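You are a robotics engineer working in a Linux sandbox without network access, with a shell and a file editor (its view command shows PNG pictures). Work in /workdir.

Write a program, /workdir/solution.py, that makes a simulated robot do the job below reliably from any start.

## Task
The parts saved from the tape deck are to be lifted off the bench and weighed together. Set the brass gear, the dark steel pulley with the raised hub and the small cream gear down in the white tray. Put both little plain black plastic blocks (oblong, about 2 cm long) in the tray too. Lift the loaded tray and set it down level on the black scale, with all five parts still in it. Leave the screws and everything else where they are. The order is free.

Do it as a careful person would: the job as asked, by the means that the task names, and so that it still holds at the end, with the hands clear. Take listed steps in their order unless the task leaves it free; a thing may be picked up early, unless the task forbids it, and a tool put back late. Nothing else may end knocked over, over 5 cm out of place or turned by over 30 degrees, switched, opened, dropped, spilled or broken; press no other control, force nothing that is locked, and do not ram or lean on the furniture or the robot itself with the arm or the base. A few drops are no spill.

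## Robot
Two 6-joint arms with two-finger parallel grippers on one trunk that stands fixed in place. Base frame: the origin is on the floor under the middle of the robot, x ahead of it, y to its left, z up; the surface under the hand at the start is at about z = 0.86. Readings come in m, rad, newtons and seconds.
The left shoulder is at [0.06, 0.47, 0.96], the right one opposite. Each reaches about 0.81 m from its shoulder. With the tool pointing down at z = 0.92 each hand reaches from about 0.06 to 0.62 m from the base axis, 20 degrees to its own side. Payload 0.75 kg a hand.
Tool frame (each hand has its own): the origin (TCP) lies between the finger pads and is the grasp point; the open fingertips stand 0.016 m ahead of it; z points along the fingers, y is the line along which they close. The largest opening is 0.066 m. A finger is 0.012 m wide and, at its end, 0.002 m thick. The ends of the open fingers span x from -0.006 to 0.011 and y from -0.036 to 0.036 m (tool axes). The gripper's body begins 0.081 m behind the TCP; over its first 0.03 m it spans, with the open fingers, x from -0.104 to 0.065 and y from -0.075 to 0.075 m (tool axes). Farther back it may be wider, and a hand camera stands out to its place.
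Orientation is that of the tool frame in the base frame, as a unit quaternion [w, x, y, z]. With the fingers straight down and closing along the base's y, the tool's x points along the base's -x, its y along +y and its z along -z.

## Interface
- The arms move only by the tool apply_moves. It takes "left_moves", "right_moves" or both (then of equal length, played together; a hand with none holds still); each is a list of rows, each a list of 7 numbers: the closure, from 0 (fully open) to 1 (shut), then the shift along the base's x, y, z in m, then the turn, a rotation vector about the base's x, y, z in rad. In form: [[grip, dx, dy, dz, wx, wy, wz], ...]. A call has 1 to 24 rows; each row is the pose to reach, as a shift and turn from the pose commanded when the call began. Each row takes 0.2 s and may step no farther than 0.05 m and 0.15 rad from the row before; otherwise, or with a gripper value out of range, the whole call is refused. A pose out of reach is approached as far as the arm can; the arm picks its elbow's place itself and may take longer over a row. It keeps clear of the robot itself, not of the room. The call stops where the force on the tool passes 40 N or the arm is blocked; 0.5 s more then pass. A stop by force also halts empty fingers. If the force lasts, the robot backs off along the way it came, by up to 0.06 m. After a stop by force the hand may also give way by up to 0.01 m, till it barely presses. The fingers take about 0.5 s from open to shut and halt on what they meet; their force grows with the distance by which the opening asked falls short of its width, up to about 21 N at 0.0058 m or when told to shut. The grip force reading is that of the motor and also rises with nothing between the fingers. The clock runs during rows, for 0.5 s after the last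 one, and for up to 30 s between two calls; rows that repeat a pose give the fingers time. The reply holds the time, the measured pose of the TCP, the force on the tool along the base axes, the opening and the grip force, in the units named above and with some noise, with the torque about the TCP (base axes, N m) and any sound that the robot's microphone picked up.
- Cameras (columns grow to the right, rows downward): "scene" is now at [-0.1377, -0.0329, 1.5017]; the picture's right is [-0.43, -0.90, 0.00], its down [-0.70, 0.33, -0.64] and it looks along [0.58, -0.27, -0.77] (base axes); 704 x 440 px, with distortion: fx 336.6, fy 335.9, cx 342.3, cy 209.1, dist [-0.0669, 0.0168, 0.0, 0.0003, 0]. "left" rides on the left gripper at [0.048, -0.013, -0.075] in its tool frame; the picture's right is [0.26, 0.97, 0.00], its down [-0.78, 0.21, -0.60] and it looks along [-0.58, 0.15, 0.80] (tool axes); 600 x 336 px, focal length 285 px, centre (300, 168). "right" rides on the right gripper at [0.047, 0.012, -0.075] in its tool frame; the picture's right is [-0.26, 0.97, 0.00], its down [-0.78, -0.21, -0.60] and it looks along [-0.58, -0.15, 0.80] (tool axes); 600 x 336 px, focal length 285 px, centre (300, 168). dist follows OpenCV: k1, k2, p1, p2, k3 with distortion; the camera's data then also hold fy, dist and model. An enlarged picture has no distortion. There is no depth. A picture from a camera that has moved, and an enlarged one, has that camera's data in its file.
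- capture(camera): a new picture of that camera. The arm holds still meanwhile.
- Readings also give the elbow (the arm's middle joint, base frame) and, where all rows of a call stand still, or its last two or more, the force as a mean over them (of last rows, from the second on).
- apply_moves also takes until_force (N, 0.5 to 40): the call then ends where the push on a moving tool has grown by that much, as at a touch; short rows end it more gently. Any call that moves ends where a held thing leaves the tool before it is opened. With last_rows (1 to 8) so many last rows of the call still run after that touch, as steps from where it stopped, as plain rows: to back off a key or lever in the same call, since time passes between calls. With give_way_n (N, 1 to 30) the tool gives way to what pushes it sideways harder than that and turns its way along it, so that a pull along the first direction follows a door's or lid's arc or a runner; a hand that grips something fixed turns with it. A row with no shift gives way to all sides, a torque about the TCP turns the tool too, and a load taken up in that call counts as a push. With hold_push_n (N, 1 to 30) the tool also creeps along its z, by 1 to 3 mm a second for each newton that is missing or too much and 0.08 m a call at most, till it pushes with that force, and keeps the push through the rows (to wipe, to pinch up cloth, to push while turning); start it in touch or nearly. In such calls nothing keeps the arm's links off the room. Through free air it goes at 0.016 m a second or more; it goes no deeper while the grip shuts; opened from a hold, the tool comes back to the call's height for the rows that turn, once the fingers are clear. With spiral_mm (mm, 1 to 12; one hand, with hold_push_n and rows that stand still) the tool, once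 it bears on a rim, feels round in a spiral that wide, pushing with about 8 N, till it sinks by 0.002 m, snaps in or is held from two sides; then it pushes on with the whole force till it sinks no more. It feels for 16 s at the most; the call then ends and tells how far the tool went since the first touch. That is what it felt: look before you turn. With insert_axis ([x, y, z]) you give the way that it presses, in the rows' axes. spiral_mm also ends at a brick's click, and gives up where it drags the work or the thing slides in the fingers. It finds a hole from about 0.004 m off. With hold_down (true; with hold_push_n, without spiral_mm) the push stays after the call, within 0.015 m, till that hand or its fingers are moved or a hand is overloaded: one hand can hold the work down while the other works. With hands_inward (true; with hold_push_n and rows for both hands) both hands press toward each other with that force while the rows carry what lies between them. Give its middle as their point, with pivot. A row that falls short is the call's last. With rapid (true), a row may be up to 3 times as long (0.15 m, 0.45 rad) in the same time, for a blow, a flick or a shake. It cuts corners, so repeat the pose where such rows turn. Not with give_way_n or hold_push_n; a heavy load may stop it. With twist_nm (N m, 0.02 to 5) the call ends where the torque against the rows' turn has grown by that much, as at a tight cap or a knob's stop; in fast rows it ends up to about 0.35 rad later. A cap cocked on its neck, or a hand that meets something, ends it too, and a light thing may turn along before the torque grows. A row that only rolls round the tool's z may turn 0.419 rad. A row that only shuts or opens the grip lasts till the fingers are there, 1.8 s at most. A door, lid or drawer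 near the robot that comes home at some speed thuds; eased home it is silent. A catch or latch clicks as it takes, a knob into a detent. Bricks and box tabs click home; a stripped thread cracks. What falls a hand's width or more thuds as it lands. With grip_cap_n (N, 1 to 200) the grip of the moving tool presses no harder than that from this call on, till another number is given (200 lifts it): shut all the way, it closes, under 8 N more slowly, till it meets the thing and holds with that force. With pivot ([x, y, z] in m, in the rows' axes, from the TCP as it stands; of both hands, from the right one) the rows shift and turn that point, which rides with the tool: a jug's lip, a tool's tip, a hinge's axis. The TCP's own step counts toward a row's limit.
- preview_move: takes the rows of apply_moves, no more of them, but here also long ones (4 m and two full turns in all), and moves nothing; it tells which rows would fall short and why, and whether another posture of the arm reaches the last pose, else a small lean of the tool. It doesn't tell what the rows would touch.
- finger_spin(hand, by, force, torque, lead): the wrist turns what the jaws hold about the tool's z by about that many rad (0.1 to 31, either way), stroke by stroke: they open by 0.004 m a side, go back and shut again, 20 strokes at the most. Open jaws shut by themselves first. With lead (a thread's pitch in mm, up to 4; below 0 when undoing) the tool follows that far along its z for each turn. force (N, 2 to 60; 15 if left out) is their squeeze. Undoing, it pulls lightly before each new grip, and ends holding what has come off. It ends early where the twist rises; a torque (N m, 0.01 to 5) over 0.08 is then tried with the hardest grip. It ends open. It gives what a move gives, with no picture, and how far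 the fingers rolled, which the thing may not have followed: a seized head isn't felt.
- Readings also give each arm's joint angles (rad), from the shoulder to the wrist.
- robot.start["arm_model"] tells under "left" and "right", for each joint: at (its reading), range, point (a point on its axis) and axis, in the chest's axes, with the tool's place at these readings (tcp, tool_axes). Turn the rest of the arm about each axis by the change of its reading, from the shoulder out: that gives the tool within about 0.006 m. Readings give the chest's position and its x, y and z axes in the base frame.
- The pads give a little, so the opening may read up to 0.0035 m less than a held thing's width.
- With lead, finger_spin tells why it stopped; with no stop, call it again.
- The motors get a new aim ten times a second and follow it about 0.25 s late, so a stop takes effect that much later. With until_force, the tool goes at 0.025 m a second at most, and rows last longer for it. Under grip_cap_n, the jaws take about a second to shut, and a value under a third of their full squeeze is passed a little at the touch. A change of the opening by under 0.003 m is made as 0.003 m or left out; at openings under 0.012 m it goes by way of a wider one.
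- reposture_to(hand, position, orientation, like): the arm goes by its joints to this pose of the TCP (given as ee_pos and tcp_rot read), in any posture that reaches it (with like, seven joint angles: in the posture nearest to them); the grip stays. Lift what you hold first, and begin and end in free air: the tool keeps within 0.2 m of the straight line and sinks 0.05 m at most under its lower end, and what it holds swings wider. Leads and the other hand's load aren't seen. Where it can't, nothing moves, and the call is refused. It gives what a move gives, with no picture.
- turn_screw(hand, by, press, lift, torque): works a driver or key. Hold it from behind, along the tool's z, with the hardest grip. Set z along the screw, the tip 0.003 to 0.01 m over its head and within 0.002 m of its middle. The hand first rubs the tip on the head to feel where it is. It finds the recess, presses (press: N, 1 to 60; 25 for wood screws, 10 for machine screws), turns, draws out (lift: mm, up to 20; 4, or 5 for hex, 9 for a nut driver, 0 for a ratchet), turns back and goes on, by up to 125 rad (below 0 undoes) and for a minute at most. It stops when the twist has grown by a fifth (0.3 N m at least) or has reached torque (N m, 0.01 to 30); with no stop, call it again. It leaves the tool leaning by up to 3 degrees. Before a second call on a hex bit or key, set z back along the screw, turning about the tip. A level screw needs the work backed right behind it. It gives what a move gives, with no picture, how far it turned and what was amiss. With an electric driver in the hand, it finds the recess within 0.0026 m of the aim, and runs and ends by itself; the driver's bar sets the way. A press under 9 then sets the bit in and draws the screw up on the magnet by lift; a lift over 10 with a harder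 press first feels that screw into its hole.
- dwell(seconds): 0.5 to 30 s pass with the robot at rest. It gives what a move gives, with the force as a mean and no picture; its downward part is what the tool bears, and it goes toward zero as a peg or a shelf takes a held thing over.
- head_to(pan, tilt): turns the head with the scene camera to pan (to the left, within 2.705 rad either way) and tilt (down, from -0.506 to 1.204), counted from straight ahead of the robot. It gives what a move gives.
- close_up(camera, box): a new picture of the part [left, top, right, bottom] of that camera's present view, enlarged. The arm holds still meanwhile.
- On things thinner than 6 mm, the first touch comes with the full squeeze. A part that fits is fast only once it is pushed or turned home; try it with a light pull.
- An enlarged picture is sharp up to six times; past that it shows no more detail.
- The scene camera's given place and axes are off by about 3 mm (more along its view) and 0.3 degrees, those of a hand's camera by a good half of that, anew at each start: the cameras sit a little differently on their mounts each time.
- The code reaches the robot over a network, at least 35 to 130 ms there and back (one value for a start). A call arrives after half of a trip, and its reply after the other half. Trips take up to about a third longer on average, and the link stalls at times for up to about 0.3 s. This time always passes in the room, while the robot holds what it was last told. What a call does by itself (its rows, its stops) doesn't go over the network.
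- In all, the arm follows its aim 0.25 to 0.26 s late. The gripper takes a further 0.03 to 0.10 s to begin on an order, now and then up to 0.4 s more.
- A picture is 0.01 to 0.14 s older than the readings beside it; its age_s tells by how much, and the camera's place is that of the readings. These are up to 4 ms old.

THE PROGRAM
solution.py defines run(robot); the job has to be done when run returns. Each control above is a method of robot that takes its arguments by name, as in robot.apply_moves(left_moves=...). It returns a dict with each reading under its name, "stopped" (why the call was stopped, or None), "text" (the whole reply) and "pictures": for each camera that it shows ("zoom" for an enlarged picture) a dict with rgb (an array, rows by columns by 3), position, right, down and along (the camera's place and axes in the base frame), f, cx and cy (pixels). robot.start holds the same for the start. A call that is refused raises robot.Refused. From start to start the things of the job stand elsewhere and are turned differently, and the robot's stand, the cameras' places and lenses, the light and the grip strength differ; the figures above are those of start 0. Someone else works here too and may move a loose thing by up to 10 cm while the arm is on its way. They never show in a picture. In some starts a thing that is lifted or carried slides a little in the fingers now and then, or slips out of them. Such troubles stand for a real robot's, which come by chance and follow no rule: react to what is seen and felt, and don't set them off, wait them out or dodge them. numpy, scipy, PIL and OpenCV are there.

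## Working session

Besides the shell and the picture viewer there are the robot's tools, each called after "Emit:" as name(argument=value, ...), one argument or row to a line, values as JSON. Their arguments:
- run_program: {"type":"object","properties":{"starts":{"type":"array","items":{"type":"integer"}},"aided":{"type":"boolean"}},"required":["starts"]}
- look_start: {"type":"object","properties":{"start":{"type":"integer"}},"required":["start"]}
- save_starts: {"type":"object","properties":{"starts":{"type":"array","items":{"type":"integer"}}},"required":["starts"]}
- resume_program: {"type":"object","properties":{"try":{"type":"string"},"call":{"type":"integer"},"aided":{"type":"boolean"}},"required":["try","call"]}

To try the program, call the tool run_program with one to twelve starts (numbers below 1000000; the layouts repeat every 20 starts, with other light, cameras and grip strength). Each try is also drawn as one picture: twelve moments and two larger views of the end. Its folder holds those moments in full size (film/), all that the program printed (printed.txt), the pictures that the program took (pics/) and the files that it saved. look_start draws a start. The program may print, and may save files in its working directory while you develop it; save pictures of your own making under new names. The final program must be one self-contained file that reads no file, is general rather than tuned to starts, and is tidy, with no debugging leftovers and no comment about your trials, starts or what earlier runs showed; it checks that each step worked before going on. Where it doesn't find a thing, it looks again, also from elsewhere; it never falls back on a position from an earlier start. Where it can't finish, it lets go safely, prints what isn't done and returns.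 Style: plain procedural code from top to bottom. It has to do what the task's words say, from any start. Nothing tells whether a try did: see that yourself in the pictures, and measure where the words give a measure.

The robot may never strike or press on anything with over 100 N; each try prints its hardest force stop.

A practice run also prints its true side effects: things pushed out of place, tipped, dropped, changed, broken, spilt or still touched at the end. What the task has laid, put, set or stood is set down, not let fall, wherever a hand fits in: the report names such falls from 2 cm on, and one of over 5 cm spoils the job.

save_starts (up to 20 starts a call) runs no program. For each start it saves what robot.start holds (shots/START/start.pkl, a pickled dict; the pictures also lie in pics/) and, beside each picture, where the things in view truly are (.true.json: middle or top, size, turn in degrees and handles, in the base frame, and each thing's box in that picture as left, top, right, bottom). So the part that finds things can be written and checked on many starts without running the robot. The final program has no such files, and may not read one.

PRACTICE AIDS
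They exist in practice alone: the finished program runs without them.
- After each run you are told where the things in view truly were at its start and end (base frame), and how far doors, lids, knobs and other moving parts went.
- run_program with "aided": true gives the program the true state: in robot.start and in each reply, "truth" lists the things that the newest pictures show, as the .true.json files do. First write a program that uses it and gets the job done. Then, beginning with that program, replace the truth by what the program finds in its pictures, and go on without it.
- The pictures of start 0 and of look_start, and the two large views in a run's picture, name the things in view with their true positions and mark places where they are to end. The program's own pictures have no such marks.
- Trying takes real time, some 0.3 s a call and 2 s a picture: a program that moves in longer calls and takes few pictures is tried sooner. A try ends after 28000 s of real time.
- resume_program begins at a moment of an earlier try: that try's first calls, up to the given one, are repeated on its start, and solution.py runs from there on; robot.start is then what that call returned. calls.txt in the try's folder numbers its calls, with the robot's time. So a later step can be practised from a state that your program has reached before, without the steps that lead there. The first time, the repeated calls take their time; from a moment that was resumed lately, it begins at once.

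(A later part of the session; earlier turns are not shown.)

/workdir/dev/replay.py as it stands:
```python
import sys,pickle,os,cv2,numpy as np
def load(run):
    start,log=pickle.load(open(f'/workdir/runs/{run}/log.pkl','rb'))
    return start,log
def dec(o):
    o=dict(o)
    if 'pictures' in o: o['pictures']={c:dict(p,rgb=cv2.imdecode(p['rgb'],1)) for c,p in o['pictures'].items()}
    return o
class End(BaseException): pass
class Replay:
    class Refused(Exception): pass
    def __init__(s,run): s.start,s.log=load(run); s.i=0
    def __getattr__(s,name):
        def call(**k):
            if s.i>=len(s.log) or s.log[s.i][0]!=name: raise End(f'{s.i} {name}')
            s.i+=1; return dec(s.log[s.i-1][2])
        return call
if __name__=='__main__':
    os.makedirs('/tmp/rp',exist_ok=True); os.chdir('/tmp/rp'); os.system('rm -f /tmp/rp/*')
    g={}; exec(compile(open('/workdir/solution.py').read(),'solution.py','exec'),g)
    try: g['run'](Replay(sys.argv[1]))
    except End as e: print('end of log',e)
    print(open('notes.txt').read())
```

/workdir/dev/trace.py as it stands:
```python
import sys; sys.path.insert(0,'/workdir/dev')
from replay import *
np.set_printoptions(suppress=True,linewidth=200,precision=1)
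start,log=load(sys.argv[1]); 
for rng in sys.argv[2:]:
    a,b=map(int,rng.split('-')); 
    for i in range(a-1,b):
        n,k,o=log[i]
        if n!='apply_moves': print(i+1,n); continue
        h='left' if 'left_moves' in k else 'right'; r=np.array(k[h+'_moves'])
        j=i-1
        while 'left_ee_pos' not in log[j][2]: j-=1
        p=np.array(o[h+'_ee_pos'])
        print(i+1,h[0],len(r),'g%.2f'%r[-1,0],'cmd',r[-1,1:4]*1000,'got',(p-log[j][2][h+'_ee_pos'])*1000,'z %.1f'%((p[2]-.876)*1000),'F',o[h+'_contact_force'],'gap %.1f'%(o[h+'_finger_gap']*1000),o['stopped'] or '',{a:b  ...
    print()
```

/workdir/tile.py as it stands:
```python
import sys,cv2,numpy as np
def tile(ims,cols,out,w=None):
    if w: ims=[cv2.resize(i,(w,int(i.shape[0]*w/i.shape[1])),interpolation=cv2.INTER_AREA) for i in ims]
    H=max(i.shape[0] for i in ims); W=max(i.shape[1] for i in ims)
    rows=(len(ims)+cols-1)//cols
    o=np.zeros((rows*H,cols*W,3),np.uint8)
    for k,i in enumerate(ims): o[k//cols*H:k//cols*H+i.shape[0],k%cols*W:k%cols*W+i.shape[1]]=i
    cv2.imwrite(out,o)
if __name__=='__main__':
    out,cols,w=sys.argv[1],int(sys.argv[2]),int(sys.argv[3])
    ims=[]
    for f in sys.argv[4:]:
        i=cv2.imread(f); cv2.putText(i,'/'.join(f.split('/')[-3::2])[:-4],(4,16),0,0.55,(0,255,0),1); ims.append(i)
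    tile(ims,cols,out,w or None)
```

Emit:
run_program(
  starts=[317,318,319,300,304,305,306,308],
  aided=true,
)

```text
start 317: the program ran to its end; ended at 337 s after 311 calls; force stops 0; side effects: none; picture: runs/016_start317/film.png
truly, at the start (base frame, m): brass gear middle [0.219, 0.185, 0.866], turned -157.0 degrees; drip tray top [0.308, -0.091, 0.863], turned -86.0 degrees; drive pulley middle [0.381, 0.198, 0.867], turned 171.0 degrees; nylon pinion middle [0.406, 0.096, 0.866], turned -138.0 degrees; drip tray middle [0.308, -0.091, 0.868], turned -86.0 degrees; catch block middle [0.356, 0.142, 0.864], turned 149.0 degrees; parts scale middle [0.31, -0.327, 0.869], turned -15.0 degrees; push rivet middle [0.524, -0.094, 0.863], turned -37.0 degrees; 3 x 10 mm flange screw middle [0.535, -0.123, 0.863], turned 41.0 degrees; thin panel nut middle [0.539, -0.098, 0.861], turned -72.0 degrees; 3.5 x 8 mm mushroom head screw middle [0.549, -0.103, 0.863], turned -58.0 degrees; universal joint middle [0.556, -0.091, 0.867], turned 86.0 degrees; 4.5 x 6 mm washer screw middle [0.547, -0.067, 0.866], turned -127.0 degrees; 3.5 x 4 mm flange screw middle [0.548, -0.053, 0.864], turned -90.0 degrees; 5 x 6 mm washer screw middle [0.553, -0.058, 0.865], turned -167.0 degrees; joint yoke middle [0.569, -0.097, 0.867], turned to 2.2 degrees (shut -40.0, open 40.0)
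truly, at the end (base frame, m): brass gear middle [0.271, -0.314, 0.888], turned 88.0 degrees; drip tray top [0.312, -0.314, 0.881], turned 165.0 degrees; drive pulley middle [0.354, -0.313, 0.889], turned 45.0 degrees; nylon pinion middle [0.312, -0.313, 0.888], turned 50.0 degrees; catch block middle [0.284, -0.273, 0.886], turned 178.0 degrees; drip tray middle [0.312, -0.314, 0.886], turned 165.0 degrees; catch block middle [0.343, -0.361, 0.886], turned 161.0 degrees; parts scale middle [0.31, -0.327, 0.869], turned -15.0 degrees; parts scale tare button middle [0.341, -0.424, 0.879], slid to -0.0 (shut 0.0, open 0.002); wire basket middle [0.38, 0.4, 0.894], turned -90.0 degrees; felt oil applicator middle [0.28, -0.66, 0.886], turned -90.0 degrees; bath start key middle [0.498, 0.565, 0.901], slid to -0.0 (shut 0.0, open 0.002); input selector middle [0.525, -0.52, 0.891], turned to -55.0 degrees (shut -55.0, open 55.0); flat screwdriver middle [0.475, -0.63, 0.875], turned -87.0 degrees; tin of oiled felt middle [0.38, -0.705, 0.866], turned -90.0 degrees; volume knob middle [0.525, -0.585, 0.891], turned to -135.0 degrees (shut -135.0, open 135.0)
truly, parts that move: joint yoke turns from -40 (shut) to 40 (open) degrees: 2.2 at the start, 2.2 to 2.2 on the way, 2.2 at the end; bath start key slides from 0 (shut) to 2 (open) mm: -0 at the start, -0 to -0 on the way, -0 at the end; parts scale tare button slides from 0 (shut) to 2 (open) mm: -0 at the start, -0 to -0 on the way, -0 at the end; input selector turns from -55 (shut) to 55 (open) degrees: -55 at the start, -55 to -55 on the way, -55 at the end; volume knob turns from -135 (shut) to 135 (open) degrees: -135 at the start, -135 to -135 on the way, -135 at the end; bath lid turns from 0 (shut) to 100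 (open) degrees: -0 at the start, -0 to -0 on the way, -0 at the end; bath timer turns from -45 (shut) to 45 (open) degrees: 0 at the start, 0 to 0 on the way, 0 at the end
The tray stands on the scale with all five parts in it.

start 318: the program ran to its end; ended at 368 s after 330 calls; force stops 0; side effects: none; picture: runs/016_start318/film.png
truly, at the start (base frame, m): brass gear middle [0.324, 0.211, 0.866], turned 77.0 degrees; drip tray top [0.362, -0.034, 0.863], turned -76.0 degrees; drive pulley middle [0.454, 0.285, 0.867], turned 172.0 degrees; nylon pinion middle [0.509, 0.189, 0.866], turned -8.0 degrees; catch block middle [0.549, -0.152, 0.864], turned 90.0 degrees; drip tray middle [0.362, -0.034, 0.868], turned -76.0 degrees; catch block middle [0.482, -0.039, 0.864], turned 12.0 degrees; parts scale middle [0.36, -0.312, 0.869], turned 137.0 degrees; parts scale tare button middle [0.378, -0.212, 0.879], slid to -0.0 (shut 0.0, open 0.002); 3 x 10 mm flange screw middle [0.585, -0.123, 0.863], turned 41.0 degrees; thin panel nut middle [0.589, -0.098, 0.861], turned -72.0 degrees; universal joint middle [0.606, -0.091, 0.867], turned 86.0 degrees; 4.5 x 6 mm washer screw middle [0.597, -0.067, 0.866], turned -127.0 degrees; stripped tape transport middle [0.565, 0.1, 0.868], turned -87.0 degrees; 3.5 x 4 mm flange screw middle [0.598, -0.053, 0.864], turned -90.0 degrees; 5 x 6 mm washer screw middle [0.603, -0.058, 0.865], turned -167.0 degrees
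truly, at the end (base frame, m): brass gear middle [0.333, -0.308, 0.888], turned -89.0 degrees; drip tray top [0.347, -0.321, 0.881], turned 137.0 degrees; drive pulley middle [0.386, -0.343, 0.889], turned -10.0 degrees; nylon pinion middle [0.36, -0.366, 0.888], turned -75.0 degrees; catch block middle [0.289, -0.303, 0.886], turned -86.0 degrees; drip tray middle [0.347, -0.321, 0.886], turned 137.0 degrees; catch block middle [0.311, -0.266, 0.886], turned -147.0 degrees; parts scale middle [0.36, -0.312, 0.869], turned 137.0 degrees; felt oil applicator middle [0.33, -0.66, 0.886], turned -90.0 degrees; wire basket middle [0.43, 0.4, 0.894], turned -90.0 degrees; tin of oiled felt middle [0.43, -0.705, 0.866], turned -90.0 degrees; flat screwdriver middle [0.525, -0.63, 0.875], turned -87.0 degrees; bath start key middle [0.548, 0.565, 0.901], slid to -0.0 (shut 0.0, open 0.002); input selector middle [0.575, -0.52, 0.891], turned to -55.0 degrees (shut -55.0, open 55.0); parts scale tare button middle [0.378, -0.212, 0.879], slid to -0.0 (shut 0.0, open 0.002); volume knob middle [0.575, -0.585, 0.891], turned to -135.0 degrees (shut -135.0, open 135.0)
truly, parts that move: parts scale tare button slides from 0 (shut) to 2 (open) mm: -0 at the start, -0 to -0 on the way, -0 at the end; bath start key slides from 0 (shut) to 2 (open) mm: -0 at the start, -0 to -0 on the way, -0 at the end; input selector turns from -55 (shut) to 55 (open) degrees: -55 at the start, -55 to -55 on the way, -55 at the end; volume knob turns from -135 (shut) to 135 (open) degrees: -135 at the start, -135 to -135 on the way, -135 at the end; joint yoke turns from -40 (shut) to 40 (open) degrees: 2.2 at the start, 2.2 to 2.2 on the way, 2.2 at the end; outer nylon roller turns from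 0 (shut) to 360 (open) degrees: -0 at the start, -0 to -0 on the way, -0 at the end
The tray stands on the scale with all five parts in it.

start 319: the program ran to its end; ended at 549 s after 531 calls; force stops 0; side effects: none; picture: runs/016_start319/film.png
truly, at the start (base frame, m): brass gear middle [0.381, 0.132, 0.866], turned -170.0 degrees; drip tray top [0.379, -0.091, 0.863], turned 176.0 degrees; drive pulley middle [0.502, 0.152, 0.867], turned -68.0 degrees; nylon pinion middle [0.29, 0.105, 0.866], turned 115.0 degrees; catch block middle [0.513, -0.038, 0.864], turned 28.0 degrees; drip tray middle [0.379, -0.091, 0.868], turned 176.0 degrees; catch block middle [0.536, -0.121, 0.864], turned -168.0 degrees; parts scale middle [0.39, -0.316, 0.869], turned 9.0 degrees; parts scale tare button middle [0.457, -0.393, 0.879], slid to -0.0 (shut 0.0, open 0.002); wire basket middle [0.43, 0.35, 0.894], turned -90.0 degrees; stripped tape transport middle [0.565, 0.05, 0.868], turned -87.0 degrees; 4.5 x 6 mm washer screw middle [0.597, -0.117, 0.866], turned -127.0 degrees; universal joint middle [0.606, -0.141, 0.867], turned 86.0 degrees; 5 x 6 mm washer screw middle [0.603, -0.108, 0.865], turned -167.0 degrees; joint yoke middle [0.619, -0.147, 0.867], turned to 2.2 degrees (shut -40.0, open 40.0); screw dish middle [0.585, -0.37, 0.881], turned -90.0 degrees
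truly, at the end (base frame, m): brass gear middle [0.351, -0.327, 0.888], turned -174.0 degrees; drip tray top [0.386, -0.304, 0.881], turned -171.0 degrees; drive pulley middle [0.418, -0.303, 0.889], turned -98.0 degrees; nylon pinion middle [0.29, 0.105, 0.866], turned 115.0 degrees; catch block middle [0.342, -0.282, 0.886], turned 92.0 degrees; drip tray middle [0.386, -0.304, 0.886], turned -171.0 degrees; catch block middle [0.44, -0.342, 0.886], turned -83.0 degrees; parts scale middle [0.39, -0.316, 0.869], turned 9.0 degrees; felt oil applicator middle [0.33, -0.71, 0.886], turned -90.0 degrees; wire basket middle [0.43, 0.35, 0.894], turned -90.0 degrees; parts scale tare button middle [0.457, -0.393, 0.879], slid to -0.0 (shut 0.0, open 0.002); bath start key middle [0.548, 0.515, 0.901], slid to -0.0 (shut 0.0, open 0.002); bath timer middle [0.542, 0.61, 0.895], turned to 0.0 degrees (shut -45.0, open 45.0); bath lid middle [0.618, 0.56, 0.992], turned to -0.0 degrees (shut 0.0, open 100.0); input selector middle [0.575, -0.57, 0.891], turned to -55.0 degrees (shut -55.0, open 55.0); tin of oiled felt middle [0.43, -0.755, 0.866], turned -90.0 degrees
truly, parts that move: parts scale tare button slides from 0 (shut) to 2 (open) mm: -0 at the start, -0 to -0 on the way, -0 at the end; joint yoke turns from -40 (shut) to 40 (open) degrees: 2.2 at the start, 2.2 to 2.2 on the way, 2.2 at the end; bath start key slides from 0 (shut) to 2 (open) mm: -0 at the start, -0 to -0 on the way, -0 at the end; bath timer turns from -45 (shut) to 45 (open) degrees: 0 at the start, 0 to 0 on the way, 0 at the end; bath lid turns from 0 (shut) to 100 (open) degrees: -0 at the start, -0 to -0 on the way, -0 at the end; input selector turns from -55 (shut) to 55 (open)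 degrees: -55 at the start, -55 to -55 on the way, -55 at the end; volume knob turns from -135 (shut) to 135 (open) degrees: -135 at the start, -135 to -135 on the way, -135 at the end
Not done: a pinion is not seen in the tray

start 300: the program ran to its end; ended at 316 s after 307 calls; force stops 0; side effects: none; picture: runs/016_start300/film.png
truly, at the start (base frame, m): brass gear middle [0.381, 0.067, 0.866], turned -95.0 degrees; drip tray top [0.272, -0.016, 0.863], turned 80.0 degrees; drive pulley middle [0.297, 0.238, 0.867], turned -94.0 degrees; nylon pinion middle [0.445, 0.074, 0.866], turned -12.0 degrees; catch block middle [0.633, -0.152, 0.864], turned 29.0 degrees; drip tray middle [0.272, -0.016, 0.868], turned 80.0 degrees; catch block middle [0.482, -0.095, 0.864], turned -100.0 degrees; parts scale middle [0.324, -0.436, 0.869], turned 176.0 degrees; wire basket middle [0.38, 0.3, 0.894], turned -90.0 degrees; parts scale tare button middle [0.274, -0.347, 0.879], slid to -0.0 (shut 0.0, open 0.002); stripped tape transport middle [0.515, 0.0, 0.868], turned -87.0 degrees; sponge middle [0.51, 0.28, 0.876]; 4.5 x 6 mm washer screw middle [0.547, -0.167, 0.866], turned -127.0 degrees; 3 x 6 mm flange screw middle [0.552, -0.136, 0.863], turned 71.0 degrees; 5 x 6 mm washer screw middle [0.553, -0.158, 0.865], turned -167.0 degrees; 4 x 8 mm tapping screw middle [0.556, -0.144, 0.862], turned 127.0 degrees
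truly, at the end (base frame, m): brass gear middle [0.294, -0.434, 0.888], turned 119.0 degrees; drip tray top [0.326, -0.446, 0.881], turned -4.0 degrees; drive pulley middle [0.365, -0.439, 0.889], turned 105.0 degrees; nylon pinion middle [0.323, -0.461, 0.888], turned -125.0 degrees; catch block middle [0.377, -0.479, 0.886], turned -89.0 degrees; drip tray middle [0.326, -0.446, 0.886], turned -4.0 degrees; catch block middle [0.276, -0.465, 0.886], turned 163.0 degrees; parts scale middle [0.324, -0.436, 0.869], turned 176.0 degrees; parts scale tare button middle [0.274, -0.347, 0.879], slid to -0.0 (shut 0.0, open 0.002); jug of deionised water middle [0.34, 0.72, 0.994], turned 0.0 degrees; bath start key middle [0.498, 0.465, 0.901], slid to -0.0 (shut 0.0, open 0.002); wire basket middle [0.38, 0.3, 0.894], turned -90.0 degrees; bath timer middle [0.492, 0.56, 0.895], turned to 0.0 degrees (shut -45.0, open 45.0); felt oil applicator middle [0.28, -0.76, 0.886], turned -90.0 degrees; bath lid middle [0.568, 0.51, 0.992], turned to -0.0 degrees (shut 0.0, open 100.0); input selector middle [0.525, -0.62, 0.891], turned to -55.0 degrees (shut -55.0, open 55.0)
truly, parts that move: parts scale tare button slides from 0 (shut) to 2 (open) mm: -0 at the start, -0 to -0 on the way, -0 at the end; bath start key slides from 0 (shut) to 2 (open) mm: -0 at the start, -0 to -0 on the way, -0 at the end; bath timer turns from -45 (shut) to 45 (open) degrees: 0 at the start, 0 to 0 on the way, 0 at the end; bath lid turns from 0 (shut) to 100 (open) degrees: -0 at the start, -0 to -0 on the way, -0 at the end; input selector turns from -55 (shut) to 55 (open) degrees: -55 at the start, -55 to -55 on the way, -55 at the end; joint yoke turns from -40 (shut) to 40 (open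) degrees: 2.2 at the start, 2.2 to 2.2 on the way, 2.2 at the end
The tray stands on the scale with all five parts in it.

start 304: the program ran to its end; ended at 330 s after 312 calls; force stops 0; side effects: none; picture: runs/016_start304/film.png
truly, at the start (base frame, m): brass gear middle [0.358, 0.17, 0.866], turned 148.0 degrees; drip tray top [0.265, -0.084, 0.863], turned -80.0 degrees; drive pulley middle [0.274, 0.163, 0.867], turned -151.0 degrees; nylon pinion middle [0.4, 0.229, 0.866], turned 155.0 degrees; catch block middle [0.476, -0.083, 0.864], turned 91.0 degrees; drip tray middle [0.265, -0.084, 0.868], turned -80.0 degrees; catch block middle [0.399, -0.125, 0.864], turned 47.0 degrees; parts scale middle [0.306, -0.395, 0.869], turned 65.0 degrees; stripped tape transport middle [0.515, 0.05, 0.868], turned -87.0 degrees; parts scale tare button middle [0.407, -0.382, 0.879], slid to -0.0 (shut 0.0, open 0.002); wire basket middle [0.38, 0.35, 0.894], turned -90.0 degrees; thin panel nut middle [0.539, -0.148, 0.861], turned -72.0 degrees; universal joint middle [0.556, -0.141, 0.867], turned 86.0 degrees; 4.5 x 6 mm washer screw middle [0.547, -0.117, 0.866], turned -127.0 degrees; 5 x 6 mm washer screw middle [0.553, -0.108, 0.865], turned -167.0 degrees; joint yoke middle [0.569, -0.147, 0.867], turned to 2.2 degrees (shut -40.0, open 40.0)
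truly, at the end (base frame, m): brass gear middle [0.282, -0.434, 0.888], turned 74.0 degrees; drip tray top [0.293, -0.389, 0.881], turned -115.0 degrees; drive pulley middle [0.302, -0.353, 0.889], turned 144.0 degrees; nylon pinion middle [0.312, -0.401, 0.888], turned 57.0 degrees; catch block middle [0.24, -0.414, 0.886], turned 56.0 degrees; drip tray middle [0.293, -0.389, 0.886], turned -115.0 degrees; catch block middle [0.341, -0.363, 0.886], turned -103.0 degrees; parts scale middle [0.306, -0.395, 0.869], turned 65.0 degrees; wire basket middle [0.38, 0.35, 0.894], turned -90.0 degrees; parts scale tare button middle [0.407, -0.382, 0.879], slid to -0.0 (shut 0.0, open 0.002); felt oil applicator middle [0.28, -0.71, 0.886], turned -90.0 degrees; bath start key middle [0.498, 0.515, 0.901], slid to -0.0 (shut 0.0, open 0.002); jug of deionised water middle [0.34, 0.77, 0.994], turned 0.0 degrees; bath timer middle [0.492, 0.61, 0.895], turned to 0.0 degrees (shut -45.0, open 45.0); bath lid middle [0.568, 0.56, 0.992], turned to -0.0 degrees (shut 0.0, open 100.0); input selector middle [0.525, -0.57, 0.891], turned to -55.0 degrees (shut -55.0, open 55.0)
truly, parts that move: parts scale tare button slides from 0 (shut) to 2 (open) mm: -0 at the start, -0 to -0 on the way, -0 at the end; joint yoke turns from -40 (shut) to 40 (open) degrees: 2.2 at the start, 2.2 to 2.2 on the way, 2.2 at the end; bath start key slides from 0 (shut) to 2 (open) mm: -0 at the start, -0 to -0 on the way, -0 at the end; bath timer turns from -45 (shut) to 45 (open) degrees: 0 at the start, 0 to 0 on the way, 0 at the end; bath lid turns from 0 (shut) to 100 (open) degrees: -0 at the start, -0 to -0 on the way, -0 at the end; input selector turns from -55 (shut) to 55 (open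) degrees: -55 at the start, -55 to -55 on the way, -55 at the end; volume knob turns from -135 (shut) to 135 (open) degrees: -135 at the start, -135 to -135 on the way, -135 at the end
The tray stands on the scale with all five parts in it.

start 305: the program ran to its end; ended at 315 s after 306 calls; force stops 0; side effects: none; picture: runs/016_start305/film.png
truly, at the start (base frame, m): brass gear middle [0.378, 0.143, 0.866], turned 30.0 degrees; drip tray top [0.281, -0.037, 0.863], turned -10.0 degrees; drive pulley middle [0.373, 0.208, 0.867], turned 149.0 degrees; nylon pinion middle [0.44, 0.137, 0.866], turned 139.0 degrees; catch block middle [0.639, -0.166, 0.864], turned -63.0 degrees; drip tray middle [0.281, -0.037, 0.868], turned -10.0 degrees; catch block middle [0.405, -0.008, 0.864], turned 151.0 degrees; parts scale middle [0.332, -0.32, 0.869], turned 2.0 degrees; wire basket middle [0.38, 0.35, 0.894], turned -90.0 degrees; thin panel nut middle [0.539, -0.148, 0.861], turned -72.0 degrees; 4.5 x 6 mm washer screw middle [0.547, -0.117, 0.866], turned -127.0 degrees; universal joint middle [0.556, -0.141, 0.867], turned 86.0 degrees; stripped tape transport middle [0.515, 0.05, 0.868], turned -87.0 degrees; 5 x 6 mm washer screw middle [0.553, -0.108, 0.865], turned -167.0 degrees; joint yoke middle [0.569, -0.147, 0.867], turned to 2.2 degrees (shut -40.0, open 40.0); thin panel nut middle [0.568, -0.114, 0.861], turned -46.0 degrees
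truly, at the end (base frame, m): brass gear middle [0.369, -0.306, 0.888], turned 32.0 degrees; drip tray top [0.326, -0.314, 0.881], turned 2.0 degrees; drive pulley middle [0.294, -0.323, 0.889], turned 146.0 degrees; nylon pinion middle [0.327, -0.294, 0.888], turned -143.0 degrees; catch block middle [0.277, -0.284, 0.886], turned 9.0 degrees; drip tray middle [0.326, -0.314, 0.886], turned 2.0 degrees; catch block middle [0.369, -0.349, 0.886], turned 85.0 degrees; parts scale middle [0.332, -0.32, 0.869], turned 2.0 degrees; parts scale tare button middle [0.39, -0.404, 0.879], slid to -0.0 (shut 0.0, open 0.002); wire basket middle [0.38, 0.35, 0.894], turned -90.0 degrees; felt oil applicator middle [0.28, -0.71, 0.886], turned -90.0 degrees; bath start key middle [0.498, 0.515, 0.901], slid to -0.0 (shut 0.0, open 0.002); bath timer middle [0.492, 0.61, 0.895], turned to 0.0 degrees (shut -45.0, open 45.0); bath lid middle [0.568, 0.56, 0.992], turned to -0.0 degrees (shut 0.0, open 100.0); input selector middle [0.525, -0.57, 0.891], turned to -55.0 degrees (shut -55.0, open 55.0); flat screwdriver middle [0.475, -0.68, 0.875], turned -87.0 degrees
truly, parts that move: joint yoke turns from -40 (shut) to 40 (open) degrees: 2.2 at the start, 2.2 to 2.2 on the way, 2.2 at the end; bath start key slides from 0 (shut) to 2 (open) mm: -0 at the start, -0 to -0 on the way, -0 at the end; parts scale tare button slides from 0 (shut) to 2 (open) mm: -0 at the start, -0 to -0 on the way, -0 at the end; bath timer turns from -45 (shut) to 45 (open) degrees: 0 at the start, 0 to 0 on the way, 0 at the end; input selector turns from -55 (shut) to 55 (open) degrees: -55 at the start, -55 to -55 on the way, -55 at the end; volume knob turns from -135 (shut) to 135 (open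) degrees: -135 at the start, -135 to -135 on the way, -135 at the end; bath lid turns from 0 (shut) to 100 (open) degrees: -0 at the start, -0 to -0 on the way, -0 at the end
The tray stands on the scale with all five parts in it.

start 306: the program ran to its end; ended at 321 s after 322 calls; force stops 0; side effects: none; picture: runs/016_start306/film.png
truly, at the start (base frame, m): brass gear middle [0.396, 0.167, 0.866], turned 137.0 degrees; drip tray top [0.264, -0.047, 0.863], turned -180.0 degrees; drive pulley middle [0.266, 0.251, 0.867], turned -122.0 degrees; nylon pinion middle [0.338, 0.234, 0.866], turned 106.0 degrees; catch block middle [0.608, -0.111, 0.864], turned 17.0 degrees; drip tray middle [0.264, -0.047, 0.868], turned -180.0 degrees; catch block middle [0.419, -0.149, 0.864], turned -54.0 degrees; parts scale middle [0.273, -0.405, 0.869], turned -177.0 degrees; parts scale tare button middle [0.213, -0.322, 0.879], slid to -0.0 (shut 0.0, open 0.002); thin panel nut middle [0.539, -0.148, 0.861], turned -72.0 degrees; 4.5 x 6 mm washer screw middle [0.547, -0.117, 0.866], turned -127.0 degrees; universal joint middle [0.556, -0.141, 0.867], turned 86.0 degrees; 5 x 6 mm washer screw middle [0.553, -0.108, 0.865], turned -167.0 degrees; joint yoke middle [0.569, -0.147, 0.867], turned to 2.2 degrees (shut -40.0, open 40.0); stripped tape transport middle [0.515, 0.05, 0.868], turned -87.0 degrees; channel bracket middle [0.559, -0.031, 0.864], turned -81.0 degrees
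truly, at the end (base frame, m): brass gear middle [0.224, -0.427, 0.888], turned 169.0 degrees; drip tray top [0.267, -0.416, 0.881], turned -176.0 degrees; drive pulley middle [0.288, -0.406, 0.889], turned -139.0 degrees; nylon pinion middle [0.319, -0.442, 0.888], turned 55.0 degrees; catch block middle [0.225, -0.383, 0.886], turned 93.0 degrees; drip tray middle [0.267, -0.416, 0.886], turned -176.0 degrees; catch block middle [0.324, -0.393, 0.886], turned -90.0 degrees; parts scale middle [0.273, -0.405, 0.869], turned -177.0 degrees; wire basket middle [0.38, 0.35, 0.894], turned -90.0 degrees; parts scale tare button middle [0.213, -0.322, 0.879], slid to -0.0 (shut 0.0, open 0.002); felt oil applicator middle [0.28, -0.71, 0.886], turned -90.0 degrees; bath start key middle [0.498, 0.515, 0.901], slid to -0.0 (shut 0.0, open 0.002); jug of deionised water middle [0.34, 0.77, 0.994], turned 0.0 degrees; bath timer middle [0.492, 0.61, 0.895], turned to 0.0 degrees (shut -45.0, open 45.0); bath lid middle [0.568, 0.56, 0.992], turned to -0.0 degrees (shut 0.0, open 100.0); input selector middle [0.525, -0.57, 0.891], turned to -55.0 degrees (shut -55.0, open 55.0)
truly, parts that move: parts scale tare button slides from 0 (shut) to 2 (open) mm: -0 at the start, -0 to -0 on the way, -0 at the end; joint yoke turns from -40 (shut) to 40 (open) degrees: 2.2 at the start, 2.2 to 2.2 on the way, 2.2 at the end; bath start key slides from 0 (shut) to 2 (open) mm: -0 at the start, -0 to -0 on the way, -0 at the end; bath timer turns from -45 (shut) to 45 (open) degrees: 0 at the start, 0 to 0 on the way, 0 at the end; bath lid turns from 0 (shut) to 100 (open) degrees: -0 at the start, -0 to -0 on the way, -0 at the end; input selector turns from -55 (shut) to 55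 (open) degrees: -55 at the start, -55 to -55 on the way, -55 at the end; volume knob turns from -135 (shut) to 135 (open) degrees: -135 at the start, -135 to -135 on the way, -135 at the end; inner nylon roller turns from 0 (shut) to 360 (open) degrees: -0 at the start, -0 to -0 on the way, -0 at the end
The tray stands on the scale with all five parts in it.

start 308: the program ran to its end; ended at 483 s after 479 calls; force stops 1, the hardest at 40 N; side effects: none; picture: runs/016_start308/film.png
truly, at the start (base frame, m): brass gear middle [0.308, 0.187, 0.866], turned -22.0 degrees; drip tray top [0.346, -0.161, 0.863], turned -172.0 degrees; drive pulley middle [0.364, 0.035, 0.867], turned 130.0 degrees; nylon pinion middle [0.387, 0.142, 0.866], turned -65.0 degrees; catch block middle [0.608, -0.157, 0.864], turned -36.0 degrees; drip tray middle [0.346, -0.161, 0.868], turned -172.0 degrees; catch block middle [0.309, -0.034, 0.864], turned 127.0 degrees; parts scale middle [0.306, -0.425, 0.869], turned 69.0 degrees; wire basket middle [0.38, 0.3, 0.894], turned -90.0 degrees; stripped tape transport middle [0.515, 0.0, 0.868], turned -87.0 degrees; parts scale tare button middle [0.406, -0.405, 0.879], slid to -0.0 (shut 0.0, open 0.002); sponge middle [0.51, 0.28, 0.876]; 4.5 x 6 mm washer screw middle [0.547, -0.167, 0.866], turned -127.0 degrees; universal joint middle [0.556, -0.191, 0.867], turned 86.0 degrees; 5 x 6 mm washer screw middle [0.553, -0.158, 0.865], turned -167.0 degrees; channel bracket middle [0.559, -0.081, 0.864], turned -81.0 degrees
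truly, at the end (base frame, m): brass gear middle [0.299, -0.461, 0.888], turned 14.0 degrees; drip tray top [0.286, -0.418, 0.881], turned -112.0 degrees; drive pulley middle [0.277, -0.368, 0.889], turned 166.0 degrees; nylon pinion middle [0.287, -0.418, 0.888], turned -82.0 degrees; catch block middle [0.259, -0.446, 0.886], turned -14.0 degrees; drip tray middle [0.286, -0.418, 0.886], turned -112.0 degrees; catch block middle [0.327, -0.37, 0.886], turned 170.0 degrees; parts scale middle [0.306, -0.425, 0.869], turned 69.0 degrees; parts scale tare button middle [0.406, -0.405, 0.879], slid to -0.0 (shut 0.0, open 0.002); jug of deionised water middle [0.34, 0.72, 0.994], turned 0.0 degrees; bath start key middle [0.498, 0.465, 0.901], slid to -0.0 (shut 0.0, open 0.002); wire basket middle [0.38, 0.3, 0.894], turned -90.0 degrees; bath timer middle [0.492, 0.56, 0.895], turned to 0.0 degrees (shut -45.0, open 45.0); bath lid middle [0.568, 0.51, 0.992], turned to -0.0 degrees (shut 0.0, open 100.0); felt oil applicator middle [0.28, -0.76, 0.886], turned -90.0 degrees; input selector middle [0.525, -0.62, 0.891], turned to -55.0 degrees (shut -55.0, open 55.0)
truly, parts that move: parts scale tare button slides from 0 (shut) to 2 (open) mm: -0 at the start, -0 to -0 on the way, -0 at the end; bath start key slides from 0 (shut) to 2 (open) mm: -0 at the start, -0 to -0 on the way, -0 at the end; bath timer turns from -45 (shut) to 45 (open) degrees: 0 at the start, 0 to 0 on the way, 0 at the end; bath lid turns from 0 (shut) to 100 (open) degrees: -0 at the start, -0 to -0 on the way, -0 at the end; input selector turns from -55 (shut) to 55 (open) degrees: -55 at the start, -55 to -55 on the way, -55 at the end; joint yoke turns from -40 (shut) to 40 (open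) degrees: 2.2 at the start, 2.2 to 2.2 on the way, 2.2 at the end
The tray stands on the scale with all five parts in it.
```

```bash
cd /workdir; grep -v "in tray\|again" runs/016_start319/notes.txt | cut -c1-170 | head -70; echo; grep -v "in tray\|again" runs/016_start308/notes.txt | cut -c1-170
```

```text
[12] tray [ 0.379 -0.091  0.86 ] -4.029 0.9861
[12] survey pulley 0.503 0.153, gear 0.382 0.133, pinion 0.290 0.106, block 0.513 -0.038, block 0.535 -0.121,
[12] plan pulley l0.0:8.1 l0.2:8.9 l0.3:3.4 l0.5:2.9 l0.6:3.5
[19] calib left [ 1.746 -0.339  1.274 -2.757 -3.676  3.142] [ 1.889 -2.778 -3.111] 177
[19] transfer left [ 0.503  0.153  0.86  -0.621  0.5    0.   ] [ 0.409 -0.084  0.864 -1.358  0.5   -0.   ]
[23] sight pulley [-3.938 -0.984  0.   ] 0.5809
[34] down [-1.634  0.214 -2.085] [ 0.303 -0.077  0.005]
[35] sight pulley [-0.281  0.     0.   ] 0.7473
[36] gap 0.038 0.039 24.5
[54] set [-0.364 -3.784 -1.051] [ 0.195 -0.407 -0.247]
[68] tray [ 0.379 -0.091  0.86 ] -4.029 0.986
[68] survey gear 0.382 0.133, pinion 0.290 0.106, block 0.513 -0.038, block 0.536 -0.121,
[68] plan gear l0.0:8.1 l0.2:7.0 l0.3:2.4 l0.5:2.9 l0.6:3.7 r0.6:3.9
[68] transfer left [ 0.382  0.133  0.86  -0.81   0.35   0.   ] [ 0.338 -0.097  0.864 -1.115  0.35   0.   ]
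[72] sight gear [-1.266  1.547  0.   ] 0.5041
[81] down [ 0.971 -1.028 -1.601] [-0.071  0.204  0.006]
[82] sight gear [-0.141  0.281  0.   ] 0.4688
[83] gap 0.0364 0.036 25.6
[99] set [ 0.143 -3.253 -0.16 ] [ 0.248 -0.376  0.235]
[113] tray [ 0.377 -0.093  0.86 ] -3.626 0.9861
[113] survey pinion 0.290 0.106, block 0.513 -0.038, block 0.535 -0.121,
[113] plan pinion l0.0:8.0 l0.2:6.8 l0.3:6.1 l0.5:7.0 l0.6:7.8 r0.3:6.0 r0.5:6.7 r0.6:7.5
[119] calib right [ 1.793 -0.041  0.011 -3.495 -0.854  1.759] [ 2.667 -0.889  0.   ] 226
[119] transfer right [0.29  0.106 0.86  1.191 0.35  0.   ] [ 0.349 -0.064  0.864  1.303  0.35   0.   ]
[124] sight pinion [-0.984 -0.422  0.   ] 0.6886
[131] down [1.  1.5 4.7] [0.495 0.698 0.164]
[132] sight pinion [0.984 0.281 0.   ] 0.6964
[143] down [1.2 2.3 4.8] [0.4   0.498 0.047]
[144] sight pinion [-0.281 -0.141  0.   ] 0.6593
[155] down [1.6 3.8 4.9] [0.288 0.822 0.137]
[156] sight pinion [0.141 0.141 0.   ] 0.6767
[171] tray [ 0.377 -0.093  0.86 ] -3.626 0.986
[171] survey pinion 0.290 0.106, block 0.513 -0.038, block 0.535 -0.121,
[171] plan block l0.6:16.9 r0.3:5.1 r0.5:5.6 r0.6:6.8
[171] transfer right [ 0.513 -0.038  0.86   0.393  0.35   0.   ] [ 0.339 -0.054  0.864  1.33   0.35   0.   ]
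[176] sight block [-0.422  2.25   0.   ] 0.8897
[184] down [1.252 0.441 3.794] [-0.169  0.018 -0.153]
[185] sight block [0.984 0.    0.   ] 0.8737
[186] gap 0.0088 0.0095 6
[203] set [-1.762 -0.834  3.337] [ 0.67  -0.156  0.466]
[216] tray [ 0.376 -0.092  0.86 ] -3.559 0.9857
[216] survey pinion 0.290 0.106, block 0.535 -0.121,
[216] plan block r0.2:6.0 r0.3:6.7 r0.5:7.6 r0.6:8.8
[216] transfer right [ 0.536 -0.121  0.86   0.125  0.2    0.   ] [ 0.424 -0.132  0.864  1.45   0.2    0.   ]
[220] sight block [0.422 2.391 0.   ] 0.6992
[230] down [2.772 0.584 2.625] [-0.308 -0.047  0.245]
[231] sight block [ 0.562 -0.422  0.   ] 0.6643
[232] gap 0.0072 0.0095 16.6
[251] set [-1.912  0.392  2.15 ] [0.396 0.272 0.771]
[264] tray [ 0.376 -0.092  0.86 ] -3.491 0.9852
[264] survey pinion 0.290 0.106,
[264] plan pinion l0.0:8.0 l0.2:8.8 l0.3:4.3 l0.5:4.9 l0.6:5.8 r0.3:3.6 r0.5:4.5 r0.6:5.5
[264] transfer right [0.29  0.106 0.86  0.941 0.35  0.   ] [ 0.377 -0.075  0.864  0.195  0.35  -0.   ]
[269] sight pinion [-1.547 -1.266  0.   ] 0.7352
[276] down [1.4 1.9 5. ] [ 0.661  0.645 -0.033]
[277] sight pinion [1.125 0.984 0.   ] 0.7767
[288] down [0.6 1.4 4.9] [0.389 0.645 0.018]
[289] sight pinion [0.141 0.    0.   ] 0.7831
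[300] down [0.2 2.1 4.6] [0.197 0.397 0.04 ]
[301] sight pinion [0.    0.141 0.   ] 0.7687
[316] tray [ 0.376 -0.092  0.86 ] -3.491 0.9852
[316] survey pinion 0.290 0.106,
[316] plan pinion l0.0:8.0 l0.2:8.8 l0.3:4.3 l0.5:4.9 l0.6:5.8 r0.3:3.6 r0.5:4.5 r0.6:5.5
[316] transfer right [0.29  0.106 0.86  1.441 0.35  0.   ] [ 0.377 -0.075  0.864  0.195  0.35  -0.   ]
[321] sight pinion [-1.406 -0.281  0.   ] 0.6769
[328] down [1.3 0.  4.8] [0.19  0.58  0.098]
[329] sight pinion [0.703 1.547 0.   ] 0.6969
[341] down [ 2.  -1.4  4.7] [0.269 0.41  0.063]
[342] sight pinion [-0.281 -0.422  0.   ] 0.7143
[354] down [0.1 1.1 4.9] [ 0.172  0.399 -0.342]

[12] tray [ 0.34  -0.156  0.86 ] 8.791 0.9522
[12] survey pulley 0.356 0.040, gear 0.300 0.190, pinion 0.379 0.145, block 0.302 -0.030, block 0.598 -0.150,
[12] plan pulley l0.5:4.4 l0.6:3.7 r0.2:1.5 r0.3:2.1 r0.5:2.7 r0.6:3.4
[18] calib right [ 4.4  1.1 -1.2 -6.7  0.7 -0.7] [ 3.222 -1.111 -3.444] 215
[18] transfer right [0.356 0.04  0.86  0.794 0.2   0.   ] [ 0.378 -0.141  0.864  0.802  0.2    0.   ]
[24] sight pulley [  1.8 -12.2   0. ] 0.1538
[38] tray [ 0.34  -0.156  0.86 ] 8.791 0.953
[38] survey pulley 0.339 0.137, gear 0.300 0.190, pinion 0.379 0.145, block 0.302 -0.030, block 0.598 -0.150,
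[38] plan pulley l0.0:8.3 l0.2:9.1 l0.3:9.8 l0.5:5.1 l0.6:4.7 r0.6:4.0
[38] transfer right [0.339 0.137 0.86  0.639 0.62  0.   ] [ 0.378 -0.141  0.864  0.802  0.62   0.   ]
[43] sight pulley [ 6.5 13.9  0. ] 0.3222
[54] down [ 2.168  1.63  -0.995] [-1.058  0.708  0.28 ]
[55] sight pulley [ 0.3 -5.6  0. ] 0.2383
[59] STOPPED stopped in row 2 (right hand): the force on the tool passed its limit at 40 N (the readings are from after the stop); the commanded pose is now the measured 
[72] tray [ 0.34  -0.156  0.86 ] 8.791 0.9529
[72] survey pulley 0.339 0.137, gear 0.300 0.190, pinion 0.379 0.145, block 0.302 -0.030, block 0.598 -0.150,
[72] plan gear l0.0:8.0 l0.2:8.8 l0.3:9.4 l0.5:3.9 l0.6:3.4
[80] calib left [ 1.658 -0.134  0.466 -3.738  0.362  1.971] [ 0.778 -2.556 -2.667] 205
[80] transfer left [ 0.3    0.19   0.86  -0.613  0.62   0.   ] [ 0.31  -0.161  0.864 -1.543  0.62  -0.   ]
[84] sight gear [-0.141  2.531  0.   ] 0.5079
[94] down [-0.481 -2.122  0.705] [ 0.082  0.294 -0.02 ]
[95] sight gear [ 7.  -2.5  0. ] 0.3776
[104] down [-0.04  -0.966  0.997] [ 0.041  0.148 -0.243]
[105] sight gear [-7.2  2.4  0. ] 0.6101
[117] down [-1.357  0.927  0.357] [-0.386 -0.157  0.403]
[118] sight gear [ 7.2 -2.3  0. ] 0.3726
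[131] tray [ 0.34  -0.156  0.86 ] 8.791 0.9524
[131] survey pulley 0.339 0.137, gear 0.300 0.190, pinion 0.379 0.145, block 0.302 -0.030, block 0.598 -0.150,
[131] plan pinion l0.0:8.4 l0.2:9.3 l0.3:9.9 l0.5:3.7 l0.6:3.4
[131] transfer left [0.379 0.145 0.86  0.205 0.62  0.   ] [ 0.34  -0.156  0.864 -1.15   0.62   0.   ]
[135] sight pinion [2.109 0.141 0.   ] 0.7945
[143] down [-1.676 -1.092  0.674] [-0.357  0.176 -0.191]
[144] sight pinion [-0.563  0.     0.   ] 0.5287
[145] gap 0.0244 0.025 21.8
[162] set [-0.777 -3.335  1.522] [ 0.429 -0.344 -0.382]
[176] tray [ 0.337 -0.156  0.86 ] 8.859 0.9514
[176] survey pulley 0.340 0.137, gear 0.300 0.190, block 0.302 -0.030, block 0.598 -0.150,
[176] plan block l0.5:4.0 l0.6:4.8 r0.0:0.8 r0.2:1.7 r0.3:2.7 r0.5:3.9 r0.6:4.8
[176] transfer right [ 0.302 -0.03   0.86   0.754  0.     0.   ] [ 0.389 -0.167  0.864  0.394  0.    -0.   ]
[181] sight block [-9.3  1.1  0. ] 0.6434
[192] down [-2.541 -2.53  -2.525] [-0.352 -0.35  -0.262]
[193] sight block [-0.844 -0.141  0.   ] 0.6817
[194] gap 0.0153 0.0165 6.4
[211] set [ 0.792 -1.589 -2.351] [-0.084 -0.384 -0.081]
[224] tray [ 0.339 -0.159  0.86 ] 7.717 0.9517
[224] survey pulley 0.340 0.137, gear 0.300 0.190, block 0.598 -0.150,
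[224] plan block r0.3:4.9 r0.5:5.4 r0.6:7.5
[224] transfer right [ 0.598 -0.15   0.86   0.803  0.35   0.   ] [ 0.287 -0.148  0.864  0.256  0.35  -0.   ]
[228] sight block [-5.3  9.6  0. ] 0.7384
[239] down [-1.539 -0.387 -2.781] [-0.454 -0.328 -0.274]
[240] sight block [-0.844  0.     0.   ] 0.7055
[241] gap 0.0159 0.0165 5.6
[260] set [ 0.28  -1.897  0.89 ] [ 0.047  1.222 -0.005]
[272] tray [ 0.339 -0.159  0.86 ] 7.851 0.9505
[272] survey pulley 0.339 0.137, gear 0.300 0.190,
[272] plan pulley l0.0:8.0 l0.2:8.8 l0.3:9.4 l0.5:10.0 l0.6:6.7 r0.6:6.7
[272] transfer left [ 0.339  0.137  0.86  -0.873  0.62   0.   ] [ 0.375 -0.127  0.864 -1.435  0.62  -0.   ]
[276] sight pulley [ 2.531 -0.422  0.   ] 0.6268
[285] down [-2.205 -0.096  0.815] [-0.257 -0.034 -0.145]
[286] sight pulley [ 5.8 -4.8  0. ] 0.4596
[297] down [ 0.263 -1.671  1.425] [-0.374  0.149  0.139]
[298] sight pulley [-6.6  5.1  0. ] 0.6434
[310] down [-0.94   1.799  1.092] [0.015 0.221 0.532]
[311] sight pulley [-1.547  2.391  0.   ] 0.7488
[312] gap 0.0381 0.039 22.4
[330] set [ 1.862 -3.35   1.191] [0.179 0.169 0.243]
[344] tray [ 0.334 -0.16   0.86 ] 8.12 0.95
[344] survey gear 0.300 0.190,
[344] plan gear l0.0:8.0 l0.2:8.8 l0.3:9.4 l0.5:10.0 l0.6:10.5
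[344] transfer left [ 0.3    0.19   0.86  -0.863  0.     0.   ] [ 0.224  0.04   0.86  -1.206  0.     0.   ]
[348] sight gear [2.672 1.125 0.   ] 0.6242
[358] down [1.041 1.056 0.085] [ 0.176 -0.218  0.24 ]
[359] sight gear [0.    0.141 0.   ] 0.5576
[360] gap 0.0365 0.036 22.3
[375] set [-1.52  -2.012  0.818] [-0.229 -0.118  0.011]
[388] tray [ 0.334 -0.16   0.86 ] 8.12 0.9508
[388] survey gear 0.219 0.037,
[388] plan gear l0.5:25.4 l0.6:25.3 r0.0:3.0 r0.2:4.0 r0.3:4.6 r0.5:5.4 r0.6:6.3
[388] transfer right [0.219 0.037 0.86  1.267 0.    0.   ] [ 0.298 -0.193  0.864  1.211  0.     0.   ]
[393] sight gear [-11.8   0.    0. ] 0.6007
[404] down [-0.731 -2.408 -2.716] [-0.389 -0.308 -0.173]
[405] sight gear [ 0.    -1.828  0.   ] 0.3974
[406] gap 0.0364 0.036 21.8
[424] set [ 2.445 -2.5   -1.229] [ 0.267 -0.615  0.809]
[436] tray [ 0.338 -0.162  0.86 ] 8.389 0.9518
[436] weigh 1.263 [ 0.346 -0.22   0.864  0.146  0.     0.   ] [ 0.341 -0.433  0.882  1.203  0.     0.   ]
[441] hover 
[447] down [-1.647 -0.729  0.853] [ 0.059 -0.133 -0.05 ]
[448] gap 0.0022
[467] set [-0.336  0.053 -0.259] [-0.107  0.318 -0.296]
[479] tray [ 0.281 -0.412  0.878] 68.59 0.7064
```

```bash
cd /workdir/runs/016_start308; python3 ../../tile.py /tmp/t.png 4 480 v024_sight.jpg v043_sight.jpg v055_sight.jpg v084_sight.jpg v095_sight.jpg v105_sight.jpg v286_sight.jpg v298_sight.jpg v393_sight.jpg v405_sight.jpg ../016_start319/v132_sight.jpg ../016_start319/v277_sight.jpg; cd /workdir; python3 dev/trace.py 016_start308 43-62 | cut -c1-220
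```

```text
43 capture
44 r 2 g0.08 cmd [ 8.  13.1  0.1] got [ 9.3 14.3  0.4] z 33.7 F [-14.1, -32.0, -2.7] gap 61.0  
45 r 2 g0.08 cmd [ -0.3  -0.7 -10. ] got [ 0.9  0.8 -5.4] z 28.3 F [1.8, 5.4, 6.1] gap 61.0  
46 r 2 g0.08 cmd [ -0.3  -0.8 -10. ] got [-0.5 -0.3 -8.9] z 19.4 F [1.0, 4.0, 6.3] gap 61.0  
47 r 2 g0.08 cmd [ -0.4  -0.9 -10. ] got [ -0.1  -3.2 -14.8] z 4.6 F [-13.3, -31.8, -1.0] gap 61.0  
48 r 1 g0.08 cmd [-0.2 -0.4 -3.4] got [ 0.7  0.5 -0.2] z 4.4 F [2.4, 3.5, 5.1] gap 61.0  
49 r 1 g0.08 cmd [-0.2 -0.4 -3.3] got [-0.7 -0.2 -2.4] z 2.0 F [-2.7, -5.8, 3.6] gap 61.0  
50 r 1 g0.08 cmd [-0.1 -0.3 -3. ] got [-0.1  0.6 -1. ] z 1.0 F [5.7, 10.9, 8.9] gap 60.6  
51 r 1 g0.08 cmd [-0.1 -0.3 -3. ] got [-0.1 -0.1 -0.1] z 0.9 F [-8.5, -19.3, 4.3] gap 60.7  
52 r 2 g0.08 cmd [0.3 0.8 6.8] got [0.1 0.1 0.1] z 1.0 F [4.7, 14.1, 8.0] gap 60.8  
53 r 1 g0.08 cmd [0.1 0.3 3. ] got [-0.1 -0.1  0.1] z 1.1 F [-2.9, -4.9, 4.6] gap 60.8  
54 r 1 g0.08 cmd [0.1 0.3 3. ] got [ 0.  -0.1  0. ] z 1.1 F [-8.7, -19.3, 0.3] gap 61.0  
55 capture
56 r 5 g0.08 cmd [ 1.3  2.9 26. ] got [0.2 0.1 1.6] z 2.7 F [7.1, 17.1, -3.7] gap 61.0  
57 r 3 g0.08 cmd [ 0.8  1.9 17.5] got [0.6 1.2 9.1] z 11.8 F [-0.8, -3.7, -9.9] gap 61.0  
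58 r 2 g0.08 cmd [0.4 0.8 8.4] got [ 1.4  2.5 11.8] z 23.6 F [-2.9, -5.5, -8.2] gap 61.0  
59 r 2 g0.00 cmd [0. 0. 0.] got [-0.1  1.6  3. ] z 26.6 F [4.5, 10.3, 2.0] gap 66.0 stopped in row 2 (right hand): the force on the tool passed its limit at 40 N (the readings are from after the stop); the commanded pose
60 r 6 g0.00 cmd [ 1.   2.3 30. ] got [1.  0.9 7.6] z 34.2 F [-2.1, -6.3, -8.4] gap 66.0  
61 r 3 g0.00 cmd [ 0.4  1.  15.3] got [ 0.8  2.1 14.3] z 48.5 F [2.0, 4.7, -7.6] gap 66.0  
62 r 4 g0.00 cmd [-15.9 -45.1  73.6] got [-14.1 -37.8  83.5] z 132.0 F [12.4, 30.6, 4.2] gap 66.0  
```

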